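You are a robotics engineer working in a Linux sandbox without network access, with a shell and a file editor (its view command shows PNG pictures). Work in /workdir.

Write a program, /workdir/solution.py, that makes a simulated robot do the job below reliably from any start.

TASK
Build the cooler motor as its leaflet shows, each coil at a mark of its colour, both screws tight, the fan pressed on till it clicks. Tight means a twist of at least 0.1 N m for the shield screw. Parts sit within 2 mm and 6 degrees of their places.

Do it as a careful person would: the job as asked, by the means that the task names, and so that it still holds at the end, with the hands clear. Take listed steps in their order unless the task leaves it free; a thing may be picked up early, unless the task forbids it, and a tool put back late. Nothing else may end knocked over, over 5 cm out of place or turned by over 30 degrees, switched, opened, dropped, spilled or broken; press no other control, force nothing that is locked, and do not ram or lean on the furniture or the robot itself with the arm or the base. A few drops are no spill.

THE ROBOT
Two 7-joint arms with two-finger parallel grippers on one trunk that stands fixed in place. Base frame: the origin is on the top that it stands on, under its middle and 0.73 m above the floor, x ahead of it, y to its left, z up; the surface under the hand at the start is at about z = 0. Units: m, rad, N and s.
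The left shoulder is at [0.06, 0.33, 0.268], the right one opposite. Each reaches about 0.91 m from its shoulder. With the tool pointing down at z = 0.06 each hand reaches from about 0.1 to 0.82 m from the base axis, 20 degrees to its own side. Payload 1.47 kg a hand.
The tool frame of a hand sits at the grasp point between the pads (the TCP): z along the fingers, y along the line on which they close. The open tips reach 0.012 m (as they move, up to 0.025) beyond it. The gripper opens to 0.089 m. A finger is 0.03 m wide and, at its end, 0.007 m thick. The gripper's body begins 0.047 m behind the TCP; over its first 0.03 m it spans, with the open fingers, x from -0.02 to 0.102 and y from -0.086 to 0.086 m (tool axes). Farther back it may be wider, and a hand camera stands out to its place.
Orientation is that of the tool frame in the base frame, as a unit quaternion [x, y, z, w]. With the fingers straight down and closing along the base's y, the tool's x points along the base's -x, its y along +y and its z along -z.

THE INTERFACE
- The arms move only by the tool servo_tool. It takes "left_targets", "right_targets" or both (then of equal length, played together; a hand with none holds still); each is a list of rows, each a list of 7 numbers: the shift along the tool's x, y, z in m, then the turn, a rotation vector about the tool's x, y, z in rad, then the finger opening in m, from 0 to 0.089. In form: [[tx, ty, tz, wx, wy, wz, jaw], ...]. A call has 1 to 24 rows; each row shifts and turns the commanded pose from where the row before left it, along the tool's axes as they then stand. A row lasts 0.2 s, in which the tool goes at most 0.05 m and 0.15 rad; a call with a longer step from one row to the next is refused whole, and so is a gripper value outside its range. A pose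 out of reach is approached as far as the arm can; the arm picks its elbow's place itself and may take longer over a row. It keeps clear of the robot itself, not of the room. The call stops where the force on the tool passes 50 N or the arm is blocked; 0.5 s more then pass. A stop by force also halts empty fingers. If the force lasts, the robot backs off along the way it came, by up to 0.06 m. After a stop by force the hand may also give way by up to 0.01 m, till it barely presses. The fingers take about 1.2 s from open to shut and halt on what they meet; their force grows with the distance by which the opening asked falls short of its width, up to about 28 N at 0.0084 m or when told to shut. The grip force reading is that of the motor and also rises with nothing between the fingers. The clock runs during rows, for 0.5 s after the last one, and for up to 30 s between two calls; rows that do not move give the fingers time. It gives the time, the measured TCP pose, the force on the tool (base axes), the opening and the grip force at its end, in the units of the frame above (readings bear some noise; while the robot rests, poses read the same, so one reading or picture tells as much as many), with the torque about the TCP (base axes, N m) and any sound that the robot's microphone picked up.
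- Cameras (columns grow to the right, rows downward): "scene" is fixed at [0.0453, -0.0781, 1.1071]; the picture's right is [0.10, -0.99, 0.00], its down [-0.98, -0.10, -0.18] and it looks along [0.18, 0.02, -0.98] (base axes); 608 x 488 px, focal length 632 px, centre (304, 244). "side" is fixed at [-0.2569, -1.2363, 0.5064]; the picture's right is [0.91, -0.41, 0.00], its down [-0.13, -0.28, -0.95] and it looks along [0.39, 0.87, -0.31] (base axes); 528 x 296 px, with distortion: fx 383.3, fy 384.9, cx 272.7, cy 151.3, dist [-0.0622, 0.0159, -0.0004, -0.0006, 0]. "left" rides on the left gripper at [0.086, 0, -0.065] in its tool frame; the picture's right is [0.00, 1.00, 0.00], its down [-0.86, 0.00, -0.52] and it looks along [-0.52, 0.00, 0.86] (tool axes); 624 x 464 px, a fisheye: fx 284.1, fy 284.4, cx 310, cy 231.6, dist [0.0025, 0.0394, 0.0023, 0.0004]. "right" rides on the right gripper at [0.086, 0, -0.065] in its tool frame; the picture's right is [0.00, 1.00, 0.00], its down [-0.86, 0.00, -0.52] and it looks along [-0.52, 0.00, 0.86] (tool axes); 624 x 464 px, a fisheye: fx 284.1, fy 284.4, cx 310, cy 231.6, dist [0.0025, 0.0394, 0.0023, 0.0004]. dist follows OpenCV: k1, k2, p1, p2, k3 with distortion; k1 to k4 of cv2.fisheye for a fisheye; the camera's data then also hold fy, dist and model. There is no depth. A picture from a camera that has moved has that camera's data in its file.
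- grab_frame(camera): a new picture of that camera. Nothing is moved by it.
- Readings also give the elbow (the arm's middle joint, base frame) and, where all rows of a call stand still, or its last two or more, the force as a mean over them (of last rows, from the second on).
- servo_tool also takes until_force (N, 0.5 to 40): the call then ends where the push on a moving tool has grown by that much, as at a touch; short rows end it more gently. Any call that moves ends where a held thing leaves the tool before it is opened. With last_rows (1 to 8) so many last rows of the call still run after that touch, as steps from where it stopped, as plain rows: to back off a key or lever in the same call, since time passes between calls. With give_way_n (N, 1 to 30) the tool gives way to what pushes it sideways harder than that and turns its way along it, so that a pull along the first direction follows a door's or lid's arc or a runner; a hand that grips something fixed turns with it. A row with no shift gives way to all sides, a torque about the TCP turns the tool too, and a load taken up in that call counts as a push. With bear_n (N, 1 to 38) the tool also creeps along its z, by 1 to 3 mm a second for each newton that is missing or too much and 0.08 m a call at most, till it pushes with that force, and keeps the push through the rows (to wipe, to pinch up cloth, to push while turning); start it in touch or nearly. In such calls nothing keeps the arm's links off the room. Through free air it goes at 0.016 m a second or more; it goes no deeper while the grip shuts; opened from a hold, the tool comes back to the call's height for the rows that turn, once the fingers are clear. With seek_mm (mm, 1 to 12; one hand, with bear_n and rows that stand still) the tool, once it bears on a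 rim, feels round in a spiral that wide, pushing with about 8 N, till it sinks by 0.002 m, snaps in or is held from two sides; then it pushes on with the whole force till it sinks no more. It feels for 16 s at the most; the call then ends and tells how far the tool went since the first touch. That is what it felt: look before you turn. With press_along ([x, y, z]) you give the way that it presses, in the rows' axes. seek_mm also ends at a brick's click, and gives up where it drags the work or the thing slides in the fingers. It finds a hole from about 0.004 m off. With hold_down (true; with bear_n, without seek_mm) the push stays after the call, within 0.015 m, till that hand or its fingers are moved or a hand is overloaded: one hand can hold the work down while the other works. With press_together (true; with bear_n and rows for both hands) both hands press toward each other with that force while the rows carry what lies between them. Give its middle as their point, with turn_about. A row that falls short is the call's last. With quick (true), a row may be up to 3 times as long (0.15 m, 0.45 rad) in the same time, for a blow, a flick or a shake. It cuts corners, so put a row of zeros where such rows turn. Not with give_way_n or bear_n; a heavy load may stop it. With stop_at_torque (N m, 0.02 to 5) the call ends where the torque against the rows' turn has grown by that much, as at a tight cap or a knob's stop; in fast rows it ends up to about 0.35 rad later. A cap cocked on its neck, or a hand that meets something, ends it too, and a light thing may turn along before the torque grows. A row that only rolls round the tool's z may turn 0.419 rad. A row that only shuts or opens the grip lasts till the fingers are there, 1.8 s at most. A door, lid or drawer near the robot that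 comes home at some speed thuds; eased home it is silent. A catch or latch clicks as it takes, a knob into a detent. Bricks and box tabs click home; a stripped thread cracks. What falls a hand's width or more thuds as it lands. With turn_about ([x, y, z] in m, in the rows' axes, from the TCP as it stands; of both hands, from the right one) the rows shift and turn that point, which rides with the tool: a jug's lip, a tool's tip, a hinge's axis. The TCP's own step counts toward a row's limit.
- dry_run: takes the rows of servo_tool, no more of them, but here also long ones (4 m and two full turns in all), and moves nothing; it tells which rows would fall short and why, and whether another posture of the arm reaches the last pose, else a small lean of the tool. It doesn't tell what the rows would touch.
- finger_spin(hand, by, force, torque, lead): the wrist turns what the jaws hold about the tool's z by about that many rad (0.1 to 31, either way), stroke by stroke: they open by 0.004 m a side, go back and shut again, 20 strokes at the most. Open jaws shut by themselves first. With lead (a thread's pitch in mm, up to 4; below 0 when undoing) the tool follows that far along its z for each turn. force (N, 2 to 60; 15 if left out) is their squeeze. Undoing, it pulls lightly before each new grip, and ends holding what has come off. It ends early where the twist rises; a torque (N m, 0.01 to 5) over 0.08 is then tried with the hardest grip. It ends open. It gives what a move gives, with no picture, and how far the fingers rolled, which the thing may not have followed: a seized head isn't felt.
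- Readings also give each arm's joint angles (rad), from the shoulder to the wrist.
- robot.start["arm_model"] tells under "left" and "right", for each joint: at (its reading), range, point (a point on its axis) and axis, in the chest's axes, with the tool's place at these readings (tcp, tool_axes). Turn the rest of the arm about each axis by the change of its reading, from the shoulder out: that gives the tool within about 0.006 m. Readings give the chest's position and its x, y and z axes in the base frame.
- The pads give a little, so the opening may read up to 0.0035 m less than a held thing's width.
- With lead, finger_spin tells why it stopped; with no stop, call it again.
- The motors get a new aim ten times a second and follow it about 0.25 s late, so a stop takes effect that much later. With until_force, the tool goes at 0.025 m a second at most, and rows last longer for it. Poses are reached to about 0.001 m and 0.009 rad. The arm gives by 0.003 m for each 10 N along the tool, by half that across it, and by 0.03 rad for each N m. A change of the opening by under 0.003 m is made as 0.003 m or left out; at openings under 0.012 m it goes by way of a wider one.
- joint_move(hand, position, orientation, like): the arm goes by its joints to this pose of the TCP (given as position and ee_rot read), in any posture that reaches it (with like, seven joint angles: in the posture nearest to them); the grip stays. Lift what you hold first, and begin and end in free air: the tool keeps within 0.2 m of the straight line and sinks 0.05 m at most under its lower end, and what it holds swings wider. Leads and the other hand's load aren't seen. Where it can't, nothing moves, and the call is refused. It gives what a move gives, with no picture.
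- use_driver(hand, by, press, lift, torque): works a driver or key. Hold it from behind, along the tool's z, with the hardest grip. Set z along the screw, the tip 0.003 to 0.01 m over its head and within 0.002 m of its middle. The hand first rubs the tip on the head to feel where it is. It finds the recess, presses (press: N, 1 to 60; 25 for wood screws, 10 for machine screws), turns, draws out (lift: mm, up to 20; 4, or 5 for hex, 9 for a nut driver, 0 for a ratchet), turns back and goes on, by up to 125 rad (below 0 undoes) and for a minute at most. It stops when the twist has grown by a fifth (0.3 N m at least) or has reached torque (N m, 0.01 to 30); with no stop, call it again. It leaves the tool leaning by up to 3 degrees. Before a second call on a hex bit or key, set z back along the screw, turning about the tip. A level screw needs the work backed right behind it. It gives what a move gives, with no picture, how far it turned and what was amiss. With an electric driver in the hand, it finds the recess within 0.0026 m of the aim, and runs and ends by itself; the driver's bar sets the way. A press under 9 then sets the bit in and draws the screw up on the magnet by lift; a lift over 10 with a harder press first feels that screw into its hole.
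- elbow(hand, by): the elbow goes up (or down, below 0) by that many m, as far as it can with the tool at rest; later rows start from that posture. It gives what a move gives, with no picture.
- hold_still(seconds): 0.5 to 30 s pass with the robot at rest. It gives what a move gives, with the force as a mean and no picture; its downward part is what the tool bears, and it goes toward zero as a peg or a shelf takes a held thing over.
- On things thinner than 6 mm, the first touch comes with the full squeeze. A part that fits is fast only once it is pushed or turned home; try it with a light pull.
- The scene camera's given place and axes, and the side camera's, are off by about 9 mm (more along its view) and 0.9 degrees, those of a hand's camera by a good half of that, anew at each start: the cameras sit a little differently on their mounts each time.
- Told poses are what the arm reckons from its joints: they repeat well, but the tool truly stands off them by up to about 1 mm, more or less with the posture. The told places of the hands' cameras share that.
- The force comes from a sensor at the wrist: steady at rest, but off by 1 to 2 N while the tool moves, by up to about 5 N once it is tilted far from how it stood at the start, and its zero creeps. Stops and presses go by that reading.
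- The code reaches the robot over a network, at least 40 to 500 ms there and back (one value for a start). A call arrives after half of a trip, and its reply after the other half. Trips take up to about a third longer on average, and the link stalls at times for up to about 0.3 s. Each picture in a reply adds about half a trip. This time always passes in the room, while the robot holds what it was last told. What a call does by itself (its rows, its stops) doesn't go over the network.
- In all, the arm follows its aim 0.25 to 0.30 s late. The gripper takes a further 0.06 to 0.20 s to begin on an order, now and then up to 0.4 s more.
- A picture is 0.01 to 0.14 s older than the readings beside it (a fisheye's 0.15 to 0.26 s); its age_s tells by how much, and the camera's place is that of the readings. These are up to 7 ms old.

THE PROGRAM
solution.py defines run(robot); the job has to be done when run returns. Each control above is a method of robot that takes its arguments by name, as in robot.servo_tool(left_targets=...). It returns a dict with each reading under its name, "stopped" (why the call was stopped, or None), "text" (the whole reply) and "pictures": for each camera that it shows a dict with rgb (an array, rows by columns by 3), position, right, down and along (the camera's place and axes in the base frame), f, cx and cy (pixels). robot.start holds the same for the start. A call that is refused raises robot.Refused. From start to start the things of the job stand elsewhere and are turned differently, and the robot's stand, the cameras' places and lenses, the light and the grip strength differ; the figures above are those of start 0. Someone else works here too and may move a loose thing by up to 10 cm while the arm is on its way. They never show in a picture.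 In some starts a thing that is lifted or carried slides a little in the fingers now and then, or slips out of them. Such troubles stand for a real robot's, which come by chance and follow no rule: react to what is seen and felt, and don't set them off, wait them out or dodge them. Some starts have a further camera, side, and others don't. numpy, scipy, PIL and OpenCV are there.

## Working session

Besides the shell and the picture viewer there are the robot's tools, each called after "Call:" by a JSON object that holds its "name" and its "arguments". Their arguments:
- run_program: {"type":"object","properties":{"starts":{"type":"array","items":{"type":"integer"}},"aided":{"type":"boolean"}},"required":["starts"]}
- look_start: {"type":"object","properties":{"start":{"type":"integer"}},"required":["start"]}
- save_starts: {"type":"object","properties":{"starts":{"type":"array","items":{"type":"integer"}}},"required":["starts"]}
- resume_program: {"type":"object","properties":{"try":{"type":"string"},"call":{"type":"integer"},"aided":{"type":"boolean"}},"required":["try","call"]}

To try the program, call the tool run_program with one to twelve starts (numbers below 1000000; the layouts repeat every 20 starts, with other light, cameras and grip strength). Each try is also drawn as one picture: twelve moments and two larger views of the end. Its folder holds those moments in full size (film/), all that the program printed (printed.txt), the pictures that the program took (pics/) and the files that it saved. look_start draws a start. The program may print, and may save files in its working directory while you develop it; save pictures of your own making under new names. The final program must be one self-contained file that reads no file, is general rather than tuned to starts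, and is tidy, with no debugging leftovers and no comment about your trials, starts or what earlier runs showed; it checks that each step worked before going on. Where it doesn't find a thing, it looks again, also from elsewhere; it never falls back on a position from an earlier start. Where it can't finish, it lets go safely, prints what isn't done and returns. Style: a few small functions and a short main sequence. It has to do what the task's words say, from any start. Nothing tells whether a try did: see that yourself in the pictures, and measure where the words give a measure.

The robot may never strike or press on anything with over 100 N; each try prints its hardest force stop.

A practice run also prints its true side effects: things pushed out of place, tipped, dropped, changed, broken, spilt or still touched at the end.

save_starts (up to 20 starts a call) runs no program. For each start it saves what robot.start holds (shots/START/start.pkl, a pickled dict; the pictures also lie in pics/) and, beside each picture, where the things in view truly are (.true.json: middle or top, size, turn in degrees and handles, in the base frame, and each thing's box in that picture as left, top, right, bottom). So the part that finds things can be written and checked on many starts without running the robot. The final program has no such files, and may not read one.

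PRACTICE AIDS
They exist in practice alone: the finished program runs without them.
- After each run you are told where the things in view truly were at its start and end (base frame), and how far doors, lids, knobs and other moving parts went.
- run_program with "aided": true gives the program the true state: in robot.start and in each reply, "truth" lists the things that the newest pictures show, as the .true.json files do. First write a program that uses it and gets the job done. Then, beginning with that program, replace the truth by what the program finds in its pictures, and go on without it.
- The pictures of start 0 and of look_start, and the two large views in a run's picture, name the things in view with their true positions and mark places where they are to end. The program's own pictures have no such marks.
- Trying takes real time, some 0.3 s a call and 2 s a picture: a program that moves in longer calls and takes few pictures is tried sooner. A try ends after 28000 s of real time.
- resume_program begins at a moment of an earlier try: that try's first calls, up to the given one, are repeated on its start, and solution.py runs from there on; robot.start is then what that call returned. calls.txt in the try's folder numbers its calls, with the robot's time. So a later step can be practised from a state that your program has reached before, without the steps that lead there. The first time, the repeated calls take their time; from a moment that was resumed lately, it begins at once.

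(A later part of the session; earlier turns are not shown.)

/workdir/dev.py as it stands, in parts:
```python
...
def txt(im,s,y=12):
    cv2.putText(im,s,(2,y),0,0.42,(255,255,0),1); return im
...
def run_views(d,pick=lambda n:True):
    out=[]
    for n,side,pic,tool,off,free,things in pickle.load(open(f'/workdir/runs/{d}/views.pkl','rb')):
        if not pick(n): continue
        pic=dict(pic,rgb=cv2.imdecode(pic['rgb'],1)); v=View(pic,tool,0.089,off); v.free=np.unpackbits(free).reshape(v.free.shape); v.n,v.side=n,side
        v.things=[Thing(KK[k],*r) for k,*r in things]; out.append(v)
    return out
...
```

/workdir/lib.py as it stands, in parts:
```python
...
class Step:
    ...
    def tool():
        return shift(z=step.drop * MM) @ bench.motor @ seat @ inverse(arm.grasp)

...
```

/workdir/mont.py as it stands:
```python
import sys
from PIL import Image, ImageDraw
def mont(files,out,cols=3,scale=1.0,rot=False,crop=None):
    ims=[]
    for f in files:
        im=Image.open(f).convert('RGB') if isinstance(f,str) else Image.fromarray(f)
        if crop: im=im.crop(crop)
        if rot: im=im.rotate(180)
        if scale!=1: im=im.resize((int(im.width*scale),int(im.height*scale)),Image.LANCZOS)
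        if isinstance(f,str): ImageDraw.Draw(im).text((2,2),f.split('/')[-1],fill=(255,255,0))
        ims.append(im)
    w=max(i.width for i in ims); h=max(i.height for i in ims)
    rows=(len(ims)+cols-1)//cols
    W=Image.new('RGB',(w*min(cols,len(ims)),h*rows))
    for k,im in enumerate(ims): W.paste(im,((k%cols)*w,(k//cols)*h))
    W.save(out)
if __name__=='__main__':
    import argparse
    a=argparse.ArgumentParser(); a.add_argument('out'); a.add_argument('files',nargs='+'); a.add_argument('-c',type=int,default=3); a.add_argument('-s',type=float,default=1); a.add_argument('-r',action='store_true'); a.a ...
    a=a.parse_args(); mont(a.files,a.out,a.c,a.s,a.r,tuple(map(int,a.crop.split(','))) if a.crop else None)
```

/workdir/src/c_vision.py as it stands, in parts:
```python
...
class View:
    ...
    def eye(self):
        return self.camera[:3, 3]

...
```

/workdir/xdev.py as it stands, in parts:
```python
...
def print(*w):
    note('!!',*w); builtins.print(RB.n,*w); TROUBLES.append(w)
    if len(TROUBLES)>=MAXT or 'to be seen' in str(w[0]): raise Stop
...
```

```bash
cd /workdir; cat src/b_things.py; cat xdev.py; cat dev.py | cut -c1-200
```

```text
# ---------------------------------------------------------------- the things of the job (sizes in mm)

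@dataclass(eq=False)
class Kind:
    """A shape about its own middle, the ways it can rest (a tilt, and turns to try), the turns that leave it
    looking the same, its telltale colour and the size of the spot that has it, and how many of it there are."""
    name: str
    solids: list
    stances: list = ()
    twins: list = (np.eye(4),)
    key: str = "any"
    spot: float = 8
    count: int = 1

    def __post_init__(self):
        self.corners = np.concatenate([solid.corners for solid in self.solids])
        self.radius = np.linalg.norm(self.corners, axis=1).max()
        self.skins = [skin([solid], 0.03) if solid.radius > 0.06 else solid.corners for solid in self.solids]
        self.normals = np.concatenate([solid.normals for solid in self.solids])
        faces = [(solid.colour, side) for solid in self.solids for side in solid.sides]
        self.colours = np.array([colour for colour, _ in faces] + ["none"])
        self.regions = np.array([faces.index(face) for face in faces] + [-1])

    def foot(self, at):
        return carried(at, self.corners)[:, 2].min()

    def resting(self, at, floor=0.0):
        """The pose, lowered or raised till the shape stands on a floor of that height."""
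        return shift(z=floor - self.foot(at)) @ at

    def poses(self, place, floor=0.0, stance=0):
        tilt, angles = self.stances[stance]
        return [self.resting(shift(*place) @ turn("z", angle) @ tilt, floor) for angle in angles]

    def stance_of(self, at):
        return int(np.argmax([max((at @ twin)[2, :3] @ tilt[2, :3] for twin in self.twins) for tilt, _ in self.stances]))

    def nearest_twin(self, at, wanted):
        return max((at @ twin for twin in self.twins), key=lambda twin: (twin * wanted)[:3, :3].sum())


def ring(colour, radius, half, bore, bore_colour="hole"):
    return [rod(colour, both(half), radius), rod(bore_colour, both(half + 0.02), bore)]


def coil(tape):
    return [slab("iron", (-12.7, -9.6), both(7.5), both(12)),
            slab("white", (-9.5, -8.1), both(9.7), both(17.5)),
            slab("copper", (-8.1, 7.3), both(9.4), both(18.8), both(12.4)),
            slab(tape, (-5.6, 4.9), both(10.5), both(20), both(12.9)),
            slab("iron", (7.3, 13.3), both(2.9), both(12), both(5.1))]


def around(solid, angles):
    return [solid.placed(turn("z", angle)) for angle in angles]


def turns(step, span=360):
    return range(0, span, step)


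def twins(step, flips=(0,)):
    return [turn("z", angle) @ turn("x", flip) for angle in turns(step) for flip in flips]


UPRIGHT, LYING = np.eye(4), turn("y", 90)
RING_STANCES, RING_TWINS = [(UPRIGHT, [0]), (LYING, turns(20, 180))], twins(15, (0, 180))
COIL_STANCES = [(UPRIGHT, turns(15)), (turn("y", -90), turns(15, 180)), (turn("y", 90), turns(15, 180)),
                *[(turn("x", 90) @ turn("z", roll), turns(15)) for roll in (12.9, -129.4)]]
ON_ITS_SIDE = 3  # the last of these in which a coil is set down
MARK_RADIUS, MARK_HEIGHT, LUG_RADIUS, COIL_RADIUS, PEG_HEIGHT = 0.0527, 0.0422, 0.066, 0.035, 0.014

WASHER = Kind("washer", ring("blue", 13, 1, 7.7, "any"), RING_STANCES[:1], RING_TWINS, "blue")
BEARING = Kind("bearing", [rod("steel", both(4), 13), rod("seal", both(4.01), 11), rod("steel", both(4.02), 6.8),
                           rod("hole", both(4.03), 5.2)], RING_STANCES, RING_TWINS, "seal", 7, 2)
RED_COIL = Kind("red coil", coil("red"), COIL_STANCES, twins(360, (0, 180)), "red", 8, 4)
YELLOW_COIL = Kind("yellow coil", coil("yellow"), COIL_STANCES, twins(360, (0, 180)), "yellow", 8, 4)
ROTOR = Kind("rotor", [rod("core", (-32.5, -6.5), 21.8), rod("grey", (-34.2, -4.8), 20), rod("steel", (-42.2, 26.8), 5),
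                       rod("steel", (26.8, 42.2), 4)],
             [(UPRIGHT, [0]), (turn("y", 28), turns(20)), (LYING, turns(15))], twins(15), "grey", 12)
SPACER = Kind("spacer", ring("brass", 8, 4.5, 5.2), RING_STANCES, RING_TWINS, "brass", 5)
SHIELD = Kind("shield", [rod("teal", (-13, 0), 56), rod("teal", (0, 5), 56, 19), rod("teal", (5, 13), 19),
                         rod("hole", (13, 13.02), 6)]
              + [solid for y in both(66) for solid in (rod("teal", (-13, -5), 7.5, y=y),
                                                       rod("any", (-5, -4.98), 3.4, y=y))]
              + [slab("teal", both(5), both(66), (-13, -5.05))], [(UPRIGHT, turns(6, 180))], twins(180), "teal", 30)
CLOSED = Kind("closed motor", [*SHIELD.solids[:3], rod("other", (-55, -13), 54.8), slab("other", both(5), both(66), (-55, -5.05))]
              + [solid for y in both(66) for solid in (rod("other", (-55, -5), 7.5, y=y), rod("any", (-5, 2), 5, y=y))],
              key="teal", spot=10)  # in the shield's frame
LUG = Kind("lug", [rod("teal", (-6, 2), 7.5), rod("hole", (2, 2.02), 3.5)])  # in the frame of a screw dropped into it
SCREW = Kind("screw", [rod("screw", (8, 12), 5.5), rod("screw", (-12, 8), 3)],
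             [(turn("y", 81), turns(9)), (turn("y", 180), [0])], twins(15), "screw", 5, 2)
SLINGER = Kind("slinger", ring("black", 13, 3, 4, "any"), RING_STANCES, RING_TWINS, "black")
FAN = Kind("fan", [rod("cream", both(10), 12), rod("any", both(10.02), 4.2)]
           + around(prism("cream", [(x, s * y) for x, y in ((11, 4.5), (33, 12), (42, 6.5)) for s in (1, -1)], (-6, -3)),
                    turns(60)),
           [(UPRIGHT, turns(10, 60))], twins(60), "cream", 20)
DRIVER = Kind("driver", [rod("red", (-102, -96), 10, 14.5), rod("red", (-96, -85), 14.5, 16), rod("black", (-85, -50), 16),
                         rod("black", (-50, -23), 16, 12.5), rod("red", (-23, 0), 12.5), rod("any", (0, 87), 2.6),
                         rod("black", (87, 98.5), 2.7), rod("black", (98.5, 102), 2.7, 0.7)],
              [(turn("y", 93.7), turns(6))], twins(90), "black", 12)
HOUSING = Kind("housing", [rod("teal", (-21, -16), 55)] + [rod("teal", both(21), 7.5, y=y) for y in both(66)]
               + around(slab("teal", (13.6, 50), both(5.7), (-16, -11), both(20.8)), turns(45))
               + [solid for s in (1, -1) for solid in around(prism("stator", [
                   (43.5, s * 3.9), (43.5, s * 18), (50.8, s * 21), (53.1, s * 14.4), (54.5, s * 7.7)], (-11, 21)), turns(45))]
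               + around(slab("stator", (49, 54.8), both(7.7), (-11, 21)), turns(45))
               + around(slab("red", (50.3, 54.8), both(6.1), (21, 21.2)), turns(90))
               + around(slab("yellow", (50.3, 54.8), both(6.1), (21, 21.2)), (45, 135, 225, 315)),
               [(UPRIGHT, turns(6, 180))], twins(180), "teal", 25)
BLOCK = Kind("block", [slab("brown", both(25), both(75), both(7.5)), slab("any", both(11), both(97), (-7.5, -3))],
             [(UPRIGHT, turns(6, 180))], twins(180), "brown", 25)
RAIL = Kind("rail", [slab("laden", both(17.5), both(85), both(4)), slab("tab", both(11), both(107), (-4, 0.5)),
                     slab("laden", both(9), both(71), (4, 10))], [(UPRIGHT, turns(6, 180))], twins(180), "brown", 25)
LEAFLET = Kind("leaflet", [Solid([(x, y, z) for y in both(210) for x, z in ((-97, -132), (97, -132), (58, 133))],
                                 "card"), slab("any", both(105), both(215), (-132, -131))], [(UPRIGHT, range(-40, 41, 4))], key="card", spot=80)
TIP = np.array([0, 0, 0.102])
BIT = Kind("driver's bit", [solid.placed(shift(*-TIP)) for solid in DRIVER.solids[-3:]])
BIT.radius = 0.012  # only its end is looked at
POST = Kind("post", [rod("any", (0, 45), 52), slab("any", (-40, 62), both(30), (45, 125)), rod("any", (125, 600), 22)])
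COLUMN = Kind("arm's column", [rod("any", (0, 12), 65), rod("any", (12, 300), 50),
                               rod("any", (0, 40), 35, x=-75)])


@dataclass(eq=False)
class Thing:
    kind: Kind
    at: np.ndarray
    score: float = 0.0
    fitted: bool = False  # a part of the motor by now
    tried: tuple = ()  # tool poses from which it was reached for

    @property
    def place(self):
        return self.at[:3, 3]

    @property
    def top(self):
        return carried(self.at, self.kind.corners)[:, 2].max()


# ---- development harness
import pickle, time, os, copy, traceback, builtins
np.set_printoptions(precision=4,suppress=True,linewidth=200)
LOG=open('log.txt','w'); SN=[]; RB=None
def note(*w): builtins.print(f'{RB.n:4d}',*w,file=LOG,flush=True)
class Stop(Exception): pass
TROUBLES=[]; MAXT=14
def print(*w):
    note('!!',*w); builtins.print(RB.n,*w); TROUBLES.append(w)
    if len(TROUBLES)>=MAXT or 'to be seen' in str(w[0]): raise Stop
class Proxy:
    def __init__(s,robot): s.r=robot; s.start=robot.start; s.Refused=robot.Refused; s.n=0; s.truth=robot.start.get('truth'); s.t=0
    def __getattr__(s,name):
        f=getattr(s.r,name)
        def g(**k):
            s.n+=1
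            try: r=f(**k)
            except s.Refused as e: s.n-=1; note('REFUSED',name,k.get('hand'),np.round(k.get('position',0),3),np.round(k.get('orientation',0),2),np.round(k.get('like',0),2),str(e)[:150]); raise
            s.truth=r.get('truth',s.truth); s.t=r.get('t',s.t)
            x=[l[:150] for l in r['text'].split('\n') if l and not l.startswith(('t:','left_','right_','chest','truth','picture','stops so far')) and 'joints allow' not in l]
            if x and name!='grab_frame':
                h='left' if 'left_targets' in k or k.get('hand')=='left' else 'right'
                note('   .',name,h[0],x,np.round(r[h+'_ft_force'],1))
            return r
        return g
def snap(view,kind,at,tag,n=160):
    p=Patch(view,at[:3,3],1.25*kind.radius+0.006,n); im=np.clip(255*(np.maximum(p.rgb,0)/255)**(1/1.4),0,255).astype(np.uint8)
    f=kind.regions[p.draw(kind.solids,at)[1]]; e=(f!=np.roll(f,1,0))|(f!=np.roll(f,1,1)); im[e]=(im[e]*0.55+np.array([0,255,0])*0.45)
    im[~p.free]=im[~p.free]*0.75+np.array([0,0,50]); im=np.ascontiguousarray(im[::-1,::-1]); cv2.putText(im,f'{RB.n} {tag}',(2,11),0,0.4,(255,255,0),1); SN.append(im)
KN={'washer':WASHER,'bearing':BEARING,'red pole':RED_COIL,'yellow pole':YELLOW_COIL,'rotor spacer':SPACER,'cage rotor':ROTOR,'motor shield':SHIELD,'shield screw':SCREW,'slinger':SLINGER,'fan':FAN,'screwdriver':DRIVER,'frame':HOUSING}
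def tru(thing):
    c=[t for t in RB.truth or [] if next((k for n,k in KN.items() if n in t['name']),None) is thing.kind]
    if c:
        t=min(c,key=lambda t:length(thing.place-t['centre'])); note('      true-est',((t['centre']-thing.place)*1e3).round(1),'yaw',t['yaw'],round(heading(thing.at[:3,0])),'tilt',t['tilt'])
VIEWS=[]
def keep(view,tag,things=()):
    pic=dict(view.picture); pic['rgb']=cv2.imencode('.jpg',pic['rgb'],[1,97,cv2.IMWRITE_JPEG_SAMPLING_FACTOR,cv2.IMWRITE_JPEG_SAMPLING_FACTOR_444])[1]; VIEWS.append((RB.n,tag,pic,view.tool,view.offset.copy(),np.packbits(view.free>0),[(t.kind.name,t.at.copy(),t.score,t.fitted) for t in things]))
def wrap():
    global track_held
    c,t,h,l=Bench.confirm,Bench.track,track_held,Bench.look
    def confirm(s,thing,views):
        try: c(s,thing,views)
        finally: snap(views[-1],thing.kind,thing.at,'conf'); tru(thing)
    def track(s,thing,views,fr):
        at=t(s,thing,views,fr); snap(views[-1],thing.kind,thing.at if at is None else at,'trk' if at is not None else 'LOST'); tru(thing); return at
    def held(arm,view,*a,**k):
        h(arm,view,*a,**k); snap(View(view.picture,view.tool,arm.gap,arm.offset),arm.held.kind,arm.held.at,'held'); tru(arm.held)
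    def look(s,arm,reply=None):
        v=l(s,arm,reply)
        if KEEP: keep(v,arm.side,s.things)
        return v
    Bench.confirm,Bench.track,track_held,Bench.look=confirm,track,held,look
def save_state(B,jobs_done):
    st=dict(n=RB.n,done=jobs_done,things=[(t.kind.name,t.at,t.score,t.fitted,t.tried) for t in B.things],area=B.area,marks={k.name:v for k,v in B.marks.items()},
      arms=[{k:v for k,v in a.__dict__.items() if k not in('robot','held')} for a in B.arms],held=[a.held and B.things.index(a.held) for a in B.arms])
    STATES.append(copy.deepcopy(st))
def load_state(B,st):
    K={k.name:k for k in KINDS+(LEAFLET,)}; B.things=[Thing(K[n],*r) for n,*r in st['things']]; B.area=st['area']; B.marks={K[n]:v for n,v in st['marks'].items()}
    for t in B.things: t.at=pose(Rotation.from_matrix(t.at[:3,:3]).as_matrix(),t.at[:3,3])
    for a,d,h in zip(B.arms,st['arms'],st['held']): a.__dict__.update(d); a.held=None if h is None else B.things[h]
    RB.n=st['n']
STATES=[]; RESUME=None; STOP=99; KEEP=True
real_run=run
def run(robot):
    global RB,persist,Bench
    RB=Proxy(robot); wrap(); p=persist; t0=time.time(); count=[0]; st=None
    if RESUME:
        d,k=RESUME; st=next(s for s in pickle.load(open(f'/workdir/runs/{d}/states.pkl','rb')) if s['done']==k)
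        RB.start=pickle.load(open(f"/workdir/shots/{int(d.split('start')[1])%40}/start.pkl",'rb'))
    def top(action,bench,*a,**k):
        if action in (survey,fit,screw_down):
            i=count[0]; count[0]+=1
            if st and i<st['done']: return
            if st and i==st['done']: load_state(bench,st)
            save_state(bench,i); note('===== job',i,'t',RB.t,'real',round(time.time()-t0),'cpu',round(time.process_time()))
            if i>=STOP: raise Stop
        r=p(action,bench,*a,**k)
        if action is survey:
            for t in bench.things: note(t.kind.name,t.place,round(heading(t.at[:3,0])),round(t.at[2,2],2),round(t.score,2))
            note(bench.marks.values())
        return r
    persist=top
    try: real_run(RB)
    except Stop: pass
    except Exception: builtins.print(traceback.format_exc()[-1500:])
    finally:
        pickle.dump(STATES,open('states.pkl','wb'))
        pickle.dump(VIEWS,open('views.pkl','wb'))
        for k in range(0,len(SN),63):
            part=SN[k:k+63]; part+=[np.zeros_like(SN[0])]*(-len(part)%9)
            cv2.imwrite(f'snap{k//63}.jpg',np.vstack([np.hstack(part[i:i+9]) for i in range(0,len(part),9)])[...,::-1])
        builtins.print('calls',RB.n,'t',RB.t,'real',round(time.time()-t0))
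from lib import *
import pickle, time
from mont import mont
np.set_printoptions(precision=4,suppress=True,linewidth=170)
MOUNT=pose(Rotation.from_euler('zxy',[90,0,-31.1],degrees=True).as_matrix(),(0.086,0,-0.0645))
D2={'l':np.array([-.0012,-.0023,.0079,-.0034,.0035,.0039]),'r':np.array([-.0025,-.0034,-.0027,-.007,-.0047,.009])}
def load(f,d):
    pic=pickle.load(open(f if f.endswith('.pkl') else f+'.pkl','rb'))
    return View(pic,told_pose(pic)@inverse(MOUNT),pic['gap'],d)
def overlay(v,kind,at,n=300,pad=1.15,lines=True,gain=1.4,extra=()):
    p=Patch(v,at[:3,3],pad*kind.radius+0.003,n); im=np.clip(255*(np.maximum(p.rgb,0)/255)**(1/gain),0,255).astype(np.uint8)
    if lines:
      for k,a in ((kind,at),*extra):
        f=k.regions[p.draw(k.solids,a)[1]]; e=(f!=np.roll(f,1,0))|(f!=np.roll(f,1,1)); im[e]=(im[e]*0.4+np.array([0,255,0])*0.6)
      im[~p.free]=im[~p.free]//2+np.array([0,0,70],np.uint8)
    return np.ascontiguousarray(im[::-1,::-1])
def txt(im,s,y=12):
    cv2.putText(im,s,(2,y),0,0.42,(255,255,0),1); return im
KN={'washer':WASHER,'bearing':BEARING,'red pole':RED_COIL,'yellow pole':YELLOW_COIL,'rotor spacer':SPACER,'cage rotor':ROTOR,'motor shield':SHIELD,'shield screw':SCREW,'slinger':SLINGER,'fan':FAN,'scr
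def kind_of(t):
    return next((k for n,k in KN.items() if n in t['name']),None)
def true_pose(t):
    k=kind_of(t); y=t['yaw']
    if k in (SHIELD,HOUSING,LEAFLET): y+=90
    at=shift(*t['centre'])@turn('z',y)
    if k is DRIVER: at=at@k.stances[0][0]
    return at
def dataset(d):
    data,truth,model=pickle.load(open(f'runs/{d}/data.pkl','rb')); return data,truth
def views_of(data,off):
    return [View(pic,told_pose(pic)@inverse(MOUNT),gap,off[side]) for tag,side,pic,tool,gap,tr in data]
class Fake:
    def __init__(s,n): s.start=pickle.load(open(f'/workdir/shots/{n%40}/start.pkl','rb'))
def survey_of(d):
    n=int(d.split('start')[1]); B=Bench(Fake(n)); data,off,things=pickle.load(open(f'runs/{d}/survey.pkl','rb')); vs=[]
    for side,pic,tool,q,q2,gap in data:
        A=B.arms[side=='right']; O=B.other(A); A.angles,O.angles=q,q2; O.tool=O.chain(q2[None])[0][0]
        vs.append(View(pic,tool,gap,off[side],A.links(False)+O.links(True))); vs[-1].side=side
    return B,vs,things
def masked(v):
    im=v.rgb.astype(np.uint8).copy(); im[v.free==0]=im[v.free==0]//2+np.array([0,0,90],np.uint8); return im
import json,glob
def all_truth(n):
    out=[]
    for m in (n%20,n%20+20):
      for f in glob.glob(f'/workdir/shots/{m}/pics/*.true.json'):
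        t=json.load(open(f)); t=t if isinstance(t,list) else t['things']
        for x in t:
            if kind_of(x) and not any(o['name']==x['name'] and length(np.subtract(o['centre'],x['centre']))<.006 for o in out): out.append(x)
    return out
KK={k.name:k for k in KINDS+(LEAFLET,)}
def run_views(d,pick=lambda n:True):
    out=[]
    for n,side,pic,tool,off,free,things in pickle.load(open(f'/workdir/runs/{d}/views.pkl','rb')):
        if not pick(n): continue
        pic=dict(pic,rgb=cv2.imdecode(pic['rgb'],1)); v=View(pic,tool,0.089,off); v.free=np.unpackbits(free).reshape(v.free.shape); v.n,v.side=n,side
        v.things=[Thing(KK[k],*r) for k,*r in things]; out.append(v)
    return out
def run_bench(d,job):
    st=next(s for s in pickle.load(open(f'/workdir/runs/{d}/states.pkl','rb')) if s['done']==job)
    B=Bench(Fake(int(d.split('start')[1]))); B.things=[Thing(KK[n],*r) for n,*r in st['things']]; B.area=st['area']; B.marks={KK[n]:v for n,v in st['marks'].items()}
    for a,x,h in zip(B.arms,st['arms'],st['held']): a.__dict__.update(x); a.held=None if h is None else B.things[h]
    return B
```

```bash
cd /workdir; cat lg.py; ls runs/034_start47 runs/034_start47/film; python lg.py 034_start47 555 610 'true-est' | cut -c1-230 | head -60
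```

```text
import sys,re
d=sys.argv[1]; a=int(sys.argv[2]) if len(sys.argv)>2 else 0; b=int(sys.argv[3]) if len(sys.argv)>3 else 9999; skip=sys.argv[4] if len(sys.argv)>4 else '^$'
last=None
for l in open(f'runs/{d}/log.txt'):
    try: n=int(l[:4])
    except: continue
    l=re.sub(r"'stops so far[^']*'(, )?",'',l)
    if re.search(r'\. \w+ \w \[\] ',l) or re.search('===== [a-z ]*$',l): continue
    if not a<=n<=b or re.search(skip,l): continue
    l=re.sub(r'\["stopped in row (\d+) \(\w+ hand\): the force on the tool changed.*?"\]',r'touch@\1',l.rstrip()); l=re.sub(r' +',' ',l).replace('[ ','[').replace(' ]',']')
    if 'true-est' in l: print(' |',l.split('true-est')[1].strip(),end=''); continue
    l=l.replace('the commanded pose is now the measured one','').replace('(the readings are from after the stop)','').replace('np.float64','').replace(' hand): the force on the tool passed its limit at',')').replace('stopped in row','row').replace('it sank and bears again, or is held from two sides','sank')
    key=l.split(' ')[:4]
    if 'move' in key and key[:3]==last: continue
    last=key[:3]; print('\n'+l.strip()[:170],end='')
print()
runs/034_start47:
calls.txt
film
film.png
log.txt
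pics
printed.txt
snap0.jpg
snap1.jpg
solution.py
states.pkl
views.pkl

runs/034_start47/film:
00_0s.png
01_61s.png
02_112s.png
03_192s.png
04_337s.png
05_470s.png
06_722s.png
07_939s.png
08_1157s.png
09_1438s.png
10_1698s.png
11_2108s.png

558 screw screw 14 [(0.463, -0.135, -0.18), (0.461, -0.318, -0.05), (0.748, -0.344, -0.01), (0.748, -0.363, 0.04), (0.771, -0.29, -0.09), (0.767, -0.184, 0.09), (0.586, -
558 move screw inf None
558 !! neither hand gets at the screw or its place; trying again
567 screw screw 17 [(0.46, -0.315, -0.08), (0.459, -0.135, -0.13), (0.748, -0.373, -0.01), (0.748, -0.337, 0.04), (0.747, -0.325, 0.05), (0.774, -0.198, -0.04), (0.747, -
567 screw other 22 [(0.417, -0.177, -0.05), (0.418, -0.275, 0.0), (0.417, -0.205, 0.02), (0.417, -0.212, 0.01), (0.417, -0.253, -0.01), (0.747, -0.307, -0.1), (0.747, -0.
572 . joint_move r ['stopped (right) 50 N ; the commanded pose is now the measured on'] [-0.9 -0.4 0.4]
575 . joint_move r ['stopped (right) 50 N ; the commanded pose is now the measured on'] [-2.8 -0.3 0.3]
577 . joint_move r ['stopped (right) 50 N ; the commanded pose is now the measured on'] [-2.1 -0.7 -0.5]
579 . joint_move r ['stopped (right) 50 N ; the commanded pose is now the measured on'] [-2. -0.6 -0.4]
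582 . joint_move r ['stopped (right) 50 N ; the commanded pose is now the measured on'] [-3.5 -0.1 -0.7]
584 . joint_move r ['stopped (right) 50 N ; the commanded pose is now the measured on'] [-2.6 0.4 2.8]
586 . servo_tool r ['row 8 (right) 50 N ; the commanded pose is now the me'] [-0.2 0. 0.4]
587 . joint_move r ['stopped (right) 56 N ; the commanded pose is now the measured on'] [-21.1 -1. 2.]
588 . joint_move r ['stopped (right) 50 N ; the commanded pose is now the measured on'] [-1.8 -0.5 -0.5]
590 . joint_move r ['stopped (right) 50 N ; the commanded pose is now the measured on'] [-0.8 -0.2 0.1]
592 . joint_move r ['stopped (right) 55 N ; the commanded pose is now the measured on'] [-3.4 -1.1 2.6]
594 . joint_move r ['stopped (right) 77 N ; the commanded pose is now the measured on'] [-3.5 -0.3 2.9]
595 . joint_move r ['stopped (right) 57 N ; the commanded pose is now the measured on'] [-8.2 -0.3 3.1]
597 . joint_move r ['stopped (right) 109 N ; the commanded pose is now the measured o'] [-1.7 1.2 0.5]
599 . joint_move r ['stopped (right) 91 N ; the commanded pose is now the measured on'] [-4.4 -2.9 -0.8]
601 . servo_tool r ['row 7 (right) 67 N ; the commanded pose is now the me'] [-0.6 -0.7 -0.1]
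610 screw screw 24 [(0.454, -0.32, -0.04), (0.748, -0.362, 0.02), (0.748, -0.321, 0.0), (0.41, -0.014, -0.14), (0.739, -0.483, 0.1), (0.738, -0.439, 0.04), (0.739, -0.409
610 screw other 22 [(0.415, -0.175, 0.06), (0.415, -0.189, -0.07), (0.476, -0.289, 0.03), (0.739, -0.461, 0.07), (0.749, -0.308, 0.12), (0.739, -0.411, -0.08), (0.739, -0
```

```bash
cd /workdir; sed -n 95,112p runs/034_start47/calls.txt | cut -c1-250; python lg.py 034_start47 100 112 'true-est' | cut -c1-230 | head -20; grep -n "50 N\|passed 50\|force on the tool" runs/034_start57/log.txt runs/034_start46/log.txt | cut -c1-250 | head
```

```text
95 304.9 s servo_tool
96 309.3 s servo_tool
97 312.5 s joint_move
98 313.0 s grab_frame
99 314.9 s servo_tool
100 319.2 s servo_tool
101 319.7 s grab_frame
102 322.1 s servo_tool
103 324.6 s servo_tool
104 326.6 s servo_tool
105 328.8 s servo_tool
106 332.3 s joint_move
107 332.9 s grab_frame
108 337.0 s servo_tool
109 340.7 s servo_tool
110 341.2 s grab_frame
111 345.6 s servo_tool
112 347.0 s servo_tool

101 confirm bearing 0.83 [0.3 -0. -0. -0. -0. 0.8]
104 gap 26.1 26.000000000000004
107 track housing [0.76 0.76] [-0.6 0.4 0.1 -0. 0. -0.1] 0.0 1
107 held bearing [-0. 0. 0.3 -0.1 0. -0.1]
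110 track housing [0.74 0.74] [0.3 -0.2 -0.6 0. 0. 0.1] 0.0 1
110 held bearing [-0. 0.1 0.2 0.2 0. 0.]
runs/034_start57/log.txt:58:  87    . servo_tool l ['stopped in row 7 (left hand): the force on the tool passed its limit at 50 N (the readings are from after the stop); the commanded pose is now the mea'] [ 0.4 -0.4  0.6]
runs/034_start57/log.txt:60:  88    . servo_tool l ['stopped in row 1 (left hand): the force on the tool passed its limit at 50 N (the readings are from after the stop); the commanded pose is now the mea'] [0.2 0.3 0.3]
runs/034_start57/log.txt:61:  93    . servo_tool l ["stopped in row 14 (left hand): the force on the tool changed by as much as was asked; the commanded pose now lies on the row's line, as far along as t"] [0.  0.4 0.5]
runs/034_start57/log.txt:77: 115    . servo_tool r ["stopped in row 10 (right hand): the force on the tool changed by as much as was asked; the commanded pose now lies on the row's line, as far along as "] [0.  0.3 0.3]
runs/034_start57/log.txt:79: 121    . servo_tool r ["stopped in row 13 (right hand): the force on the tool changed by as much as was asked; the commanded pose now lies on the row's line, as far along as "] [-0.2  0.   0.3]
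runs/034_start57/log.txt:96: 141    . servo_tool r ["stopped in row 17 (right hand): the force on the tool changed by as much as was asked; the commanded pose now lies on the row's line, as far along as "] [-0.3  0.8 -1.4]
runs/034_start57/log.txt:99: 148    . servo_tool r ["stopped in row 13 (right hand): the force on the tool changed by as much as was asked; the commanded pose now lies on the row's line, as far along as "] [-0.1 -0.2  0.4]
runs/034_start57/log.txt:127: 166    . servo_tool l ["stopped in row 14 (left hand): the force on the tool changed by as much as was asked; the commanded pose now lies on the row's line, as far along as t"] [0.3 0.7 0.4]
runs/034_start57/log.txt:141: 193    . servo_tool l ["stopped in row 13 (left hand): the force on the tool changed by as much as was asked; the commanded pose now lies on the row's line, as far along as t"] [0.2 0.4 0.5]
runs/034_start57/log.txt:168: 210    . servo_tool l ["stopped in row 14 (left hand): the force on the tool changed by as much as was asked; the commanded pose now lies on the row's line, as far along as t"] [-0.1  0.4  0.4]
```

```bash
cd /workdir; grep -n "passed its limit" runs/034_start4[67]/log.txt runs/034_start57/log.txt | cut -c1-100 | head -8; python lg.py 034_start57 78 96 | cut -c1-200; cat > t73.py <<'E'
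from dev import *
vs=run_views('034_start47',lambda n: 555<=n<=612)
print([(v.n,v.side,v.tool[:3,3].round(2).tolist()) for v in vs])
ims=[txt(cv2.resize(v.rgb.astype(np.uint8),(416,309)),f'{v.n} {v.side} {v.eye.round(2)}') for v in vs[:12]]
while len(ims)%4: ims.append(ims[0]*0)
cv2.imwrite('v/a.jpg',np.vstack([np.hstack(ims[i:i+4]) for i in range(0,len(ims),4)])[...,::-1])
E
python t73.py | cut -c1-900
```

```text
runs/034_start46/log.txt:75: 108    . servo_tool r ['stopped in row 10 (right hand): the force on th
runs/034_start47/log.txt:460: 572    . joint_move r ['stopped (right hand): the force on the tool pa
runs/034_start47/log.txt:461: 575    . joint_move r ['stopped (right hand): the force on the tool pa
runs/034_start47/log.txt:462: 577    . joint_move r ['stopped (right hand): the force on the tool pa
runs/034_start47/log.txt:463: 579    . joint_move r ['stopped (right hand): the force on the tool pa
runs/034_start47/log.txt:464: 582    . joint_move r ['stopped (right hand): the force on the tool pa
runs/034_start47/log.txt:465: 584    . joint_move r ['stopped (right hand): the force on the tool pa
runs/034_start47/log.txt:466: 586    . servo_tool r ['stopped in row 8 (right hand): the force on th

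80 track housing [0.79 0.79] [-0.9 0.2 0.4 -0. -0. 0.] 0.0 1
80 held washer [-0. -0.3 0.9 -0.4 0. 0.2] | [1.5 -0.4 0.6] yaw 130.0 -45 tilt 0
83 track housing [0.75 0.75] [0.4 -0.2 0.1 0. 0. 0.] 0.0 1
83 held washer [-0. -0. -0.7 0. 0. -0.4] | [1.3 -0.4 0.2] yaw 130.0 -45 tilt 0
87 . servo_tool l ['row 7 (left) 50 N ; the commanded pose is now the mea'] [0.4 -0.4 0.6]
87 left -1.8 [0.3 -0.3]
88 . servo_tool l ['row 1 (left) 50 N ; the commanded pose is now the mea'] [0.2 0.3 0.3]
93 . servo_tool l touch@14 [0. 0.4 0.5]
93 proud -0.6
94 ===== job 2 t 271.1 real 840 cpu 120
95 move bearing 6.2 ('right', (2.4))
[(556, 'right', [0.58, -0.21, 0.14]), (558, 'right', [0.52, -0.19, 0.14]), (560, 'right', [0.52, -0.28, 0.15]), (562, 'right', [0.62, -0.29, 0.14]), (565, 'right', [0.58, -0.21, 0.14]), (567, 'right', [0.52, -0.19, 0.14]), (569, 'right', [0.45, -0.39, 0.15]), (571, 'right', [0.57, -0.38, 0.15]), (604, 'right', [0.58, -0.24, 0.14]), (606, 'right', [0.45, -0.24, 0.14]), (608, 'right', [0.43, -0.09, 0.14]), (610, 'right', [0.53, -0.11, 0.14]), (612, 'right', [0.03, -0.48, 0.19])]
```

View /workdir/runs/034_start47/film/10_1698s.png

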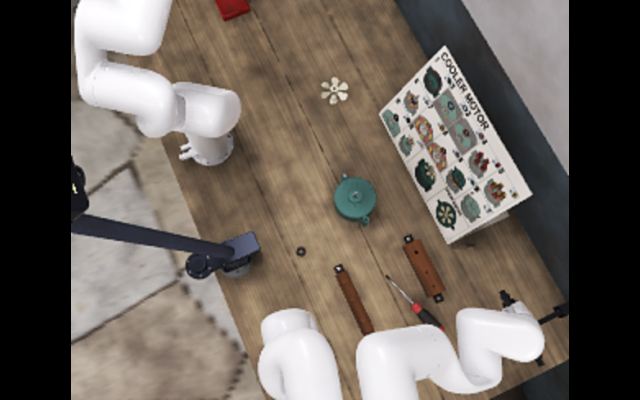

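View /workdir/v/a.jpg

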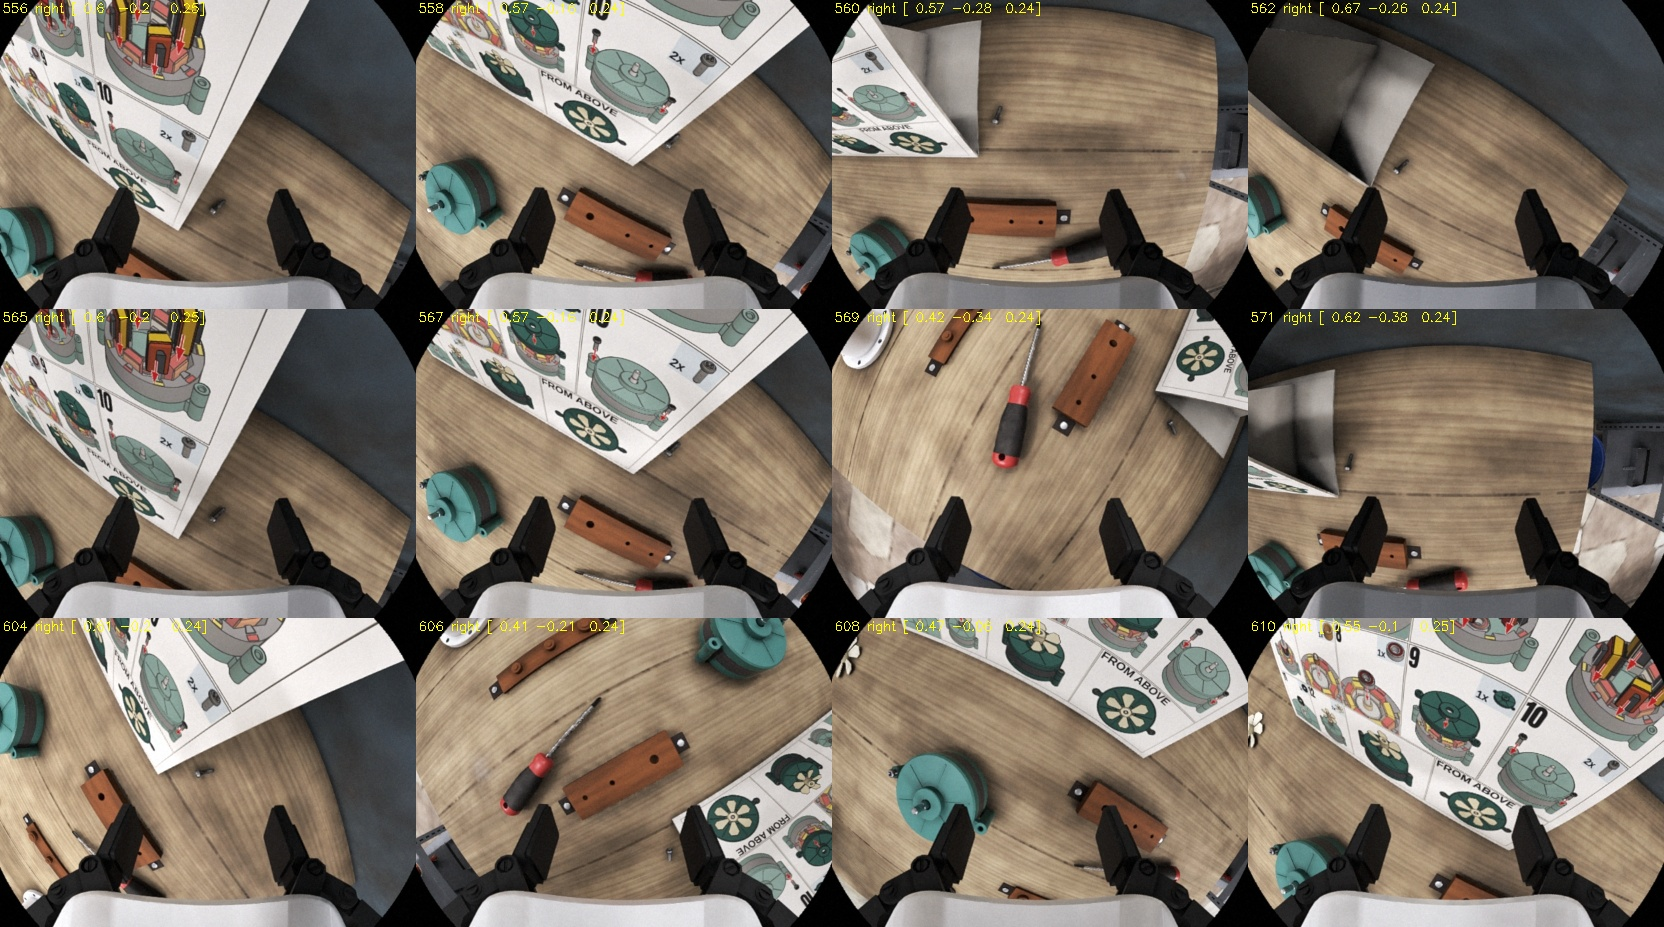

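```bash
cd /workdir; sed -n 1,75p src/c_vision.py
```

```text
# ---------------------------------------------------------------- seeing

class View:
    """A picture of a hand's fisheye camera; `offset` is how the camera truly sits on its mount,
    `links` are the solids of the arms that may be in the way."""

    def __init__(self, picture, tool, gap, offset, links=()):
        self.picture, self.tool, self.offset = picture, tool, offset
        self.told = told_pose(picture)
        self.rgb = picture["rgb"]
        self.focal, self.middle = np.array([picture["f"], picture["fy"]]), np.array([picture["cx"], picture["cy"]])
        rows, columns = self.rgb.shape[:2]
        rays = self.rays(np.dstack(np.meshgrid(np.arange(columns), np.arange(rows)))[::2, ::2]).reshape(-1, 3)
        free = cast(gripper(round(gap / MM))[:-1], tool, self.eye, rays)[1] < 0
        free &= cast(links, np.eye(4), self.eye, rays)[1] < 0
        free &= rays @ self.camera[:3, 2] > np.cos(LENS_ANGLE)
        small = self.rgb[::2, ::2]
        self.free = cv2.resize(cv2.erode(free.reshape(small.shape[:2]).astype(np.uint8), np.ones((5, 5))),
                               (columns, rows), interpolation=cv2.INTER_NEAREST)
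        self.wood = wood_colour(small.reshape(-1, 3)[free & (rays[:, 2] < -0.4)])

    @lru_cache(maxsize=128)
    def _votes(self, colour):
        return np.int16(1000 * votes(tints(self.rgb, self.wood), colour) * self.free)

    def votes(self, colour, pixels):
        return picked(self._votes(colour), pixels) / np.float32(1000)

    @property
    def camera(self):
        return self.told @ nudged(np.eye(4), self.offset)

    @property
    def eye(self):
        return self.camera[:3, 3]

    def _bent(self, angle):
        return angle * np.polyval([*self.picture["dist"][::-1], 1], angle ** 2)

    def project(self, points):
        local = carried(inverse(self.camera), points)
        side = np.hypot(local[..., 0], local[..., 1]) + 1e-12
        scale = self._bent(np.arctan2(side, local[..., 2])) / side
        return self.middle + self.focal * local[..., :2] * scale[..., None]

    def rays(self, pixels):
        flat = (pixels - self.middle) / self.focal
        side, angles = np.linalg.norm(flat, axis=-1, keepdims=True) + 1e-12, np.linspace(0, 1.6, 400)
        angle = np.interp(side, self._bent(angles), angles)
        return np.concatenate([flat / side * np.sin(angle), np.cos(angle)], -1) @ self.camera[:3, :3].T

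    def pixels(self, points):
        """Where rows of points appear, in the form that `picked` takes."""
        return self.project(points).astype(np.float32)

    def unexplained(self, things):
        """The free part of the picture that none of these things covers."""
        free = self.free.copy()
        for thing in things:
            if unit(thing.place - self.eye) @ self.camera[:3, 2] > 0.3 - 3 * thing.kind.radius:
                for points in thing.kind.skins:
                    hull = cv2.convexHull(self.project(carried(thing.at, points)).round().astype(np.int32))
                    cv2.polylines(cv2.fillConvexPoly(free, hull, 0), [hull], True, 0, 4)
        return free

    def shows(self, points):
        """Whether the gripper and the picture's rim leave these points visible."""
        return picked(self.free, self.pixels(np.atleast_2d(points)[None]))[0] > 0


def picked(image, pixels):
    return cv2.remap(image, pixels, None, cv2.INTER_LINEAR)
```

```bash
cd /workdir; ls shots/*/pics/*side.png | head -30 | tr '\n' ' '; python - <<'E'
import cv2,glob,numpy as np
fs=sorted(glob.glob('/workdir/shots/*/pics/*side.png'))[:9]
ims=[cv2.resize(cv2.imread(f),(528,296)) for f in fs]
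for i,f in zip(ims,fs): cv2.putText(i,f.split('/')[3],(3,15),0,.5,(0,255,255),1)
cv2.imwrite('v/a.jpg',np.vstack([np.hstack(ims[i:i+3]) for i in range(0,9,3)]))
E
```

```text
shots/0/pics/000_side.png shots/1/pics/000_side.png shots/10/pics/000_side.png shots/11/pics/000_side.png shots/12/pics/000_side.png shots/13/pics/000_side.png shots/14/pics/000_side.png shots/15/pics/000_side.png shots/16/pics/000_side.png shots/17/pics/000_side.png shots/18/pics/000_side.png shots/19/pics/000_side.png shots/2/pics/000_side.png shots/20/pics/000_side.png shots/21/pics/000_side.png shots/22/pics/000_side.png shots/23/pics/000_side.png shots/24/pics/000_side.png shots/25/pics/000_side.png shots/26/pics/000_side.png shots/27/pics/000_side.png shots/28/pics/000_side.png shots/29/pics/000_side.png shots/3/pics/000_side.png shots/30/pics/000_side.png shots/31/pics/000_side.png shots/32/pics/000_side.png shots/33/pics/000_side.png shots/34/pics/000_side.png shots/35/pics/000_side.png 
```

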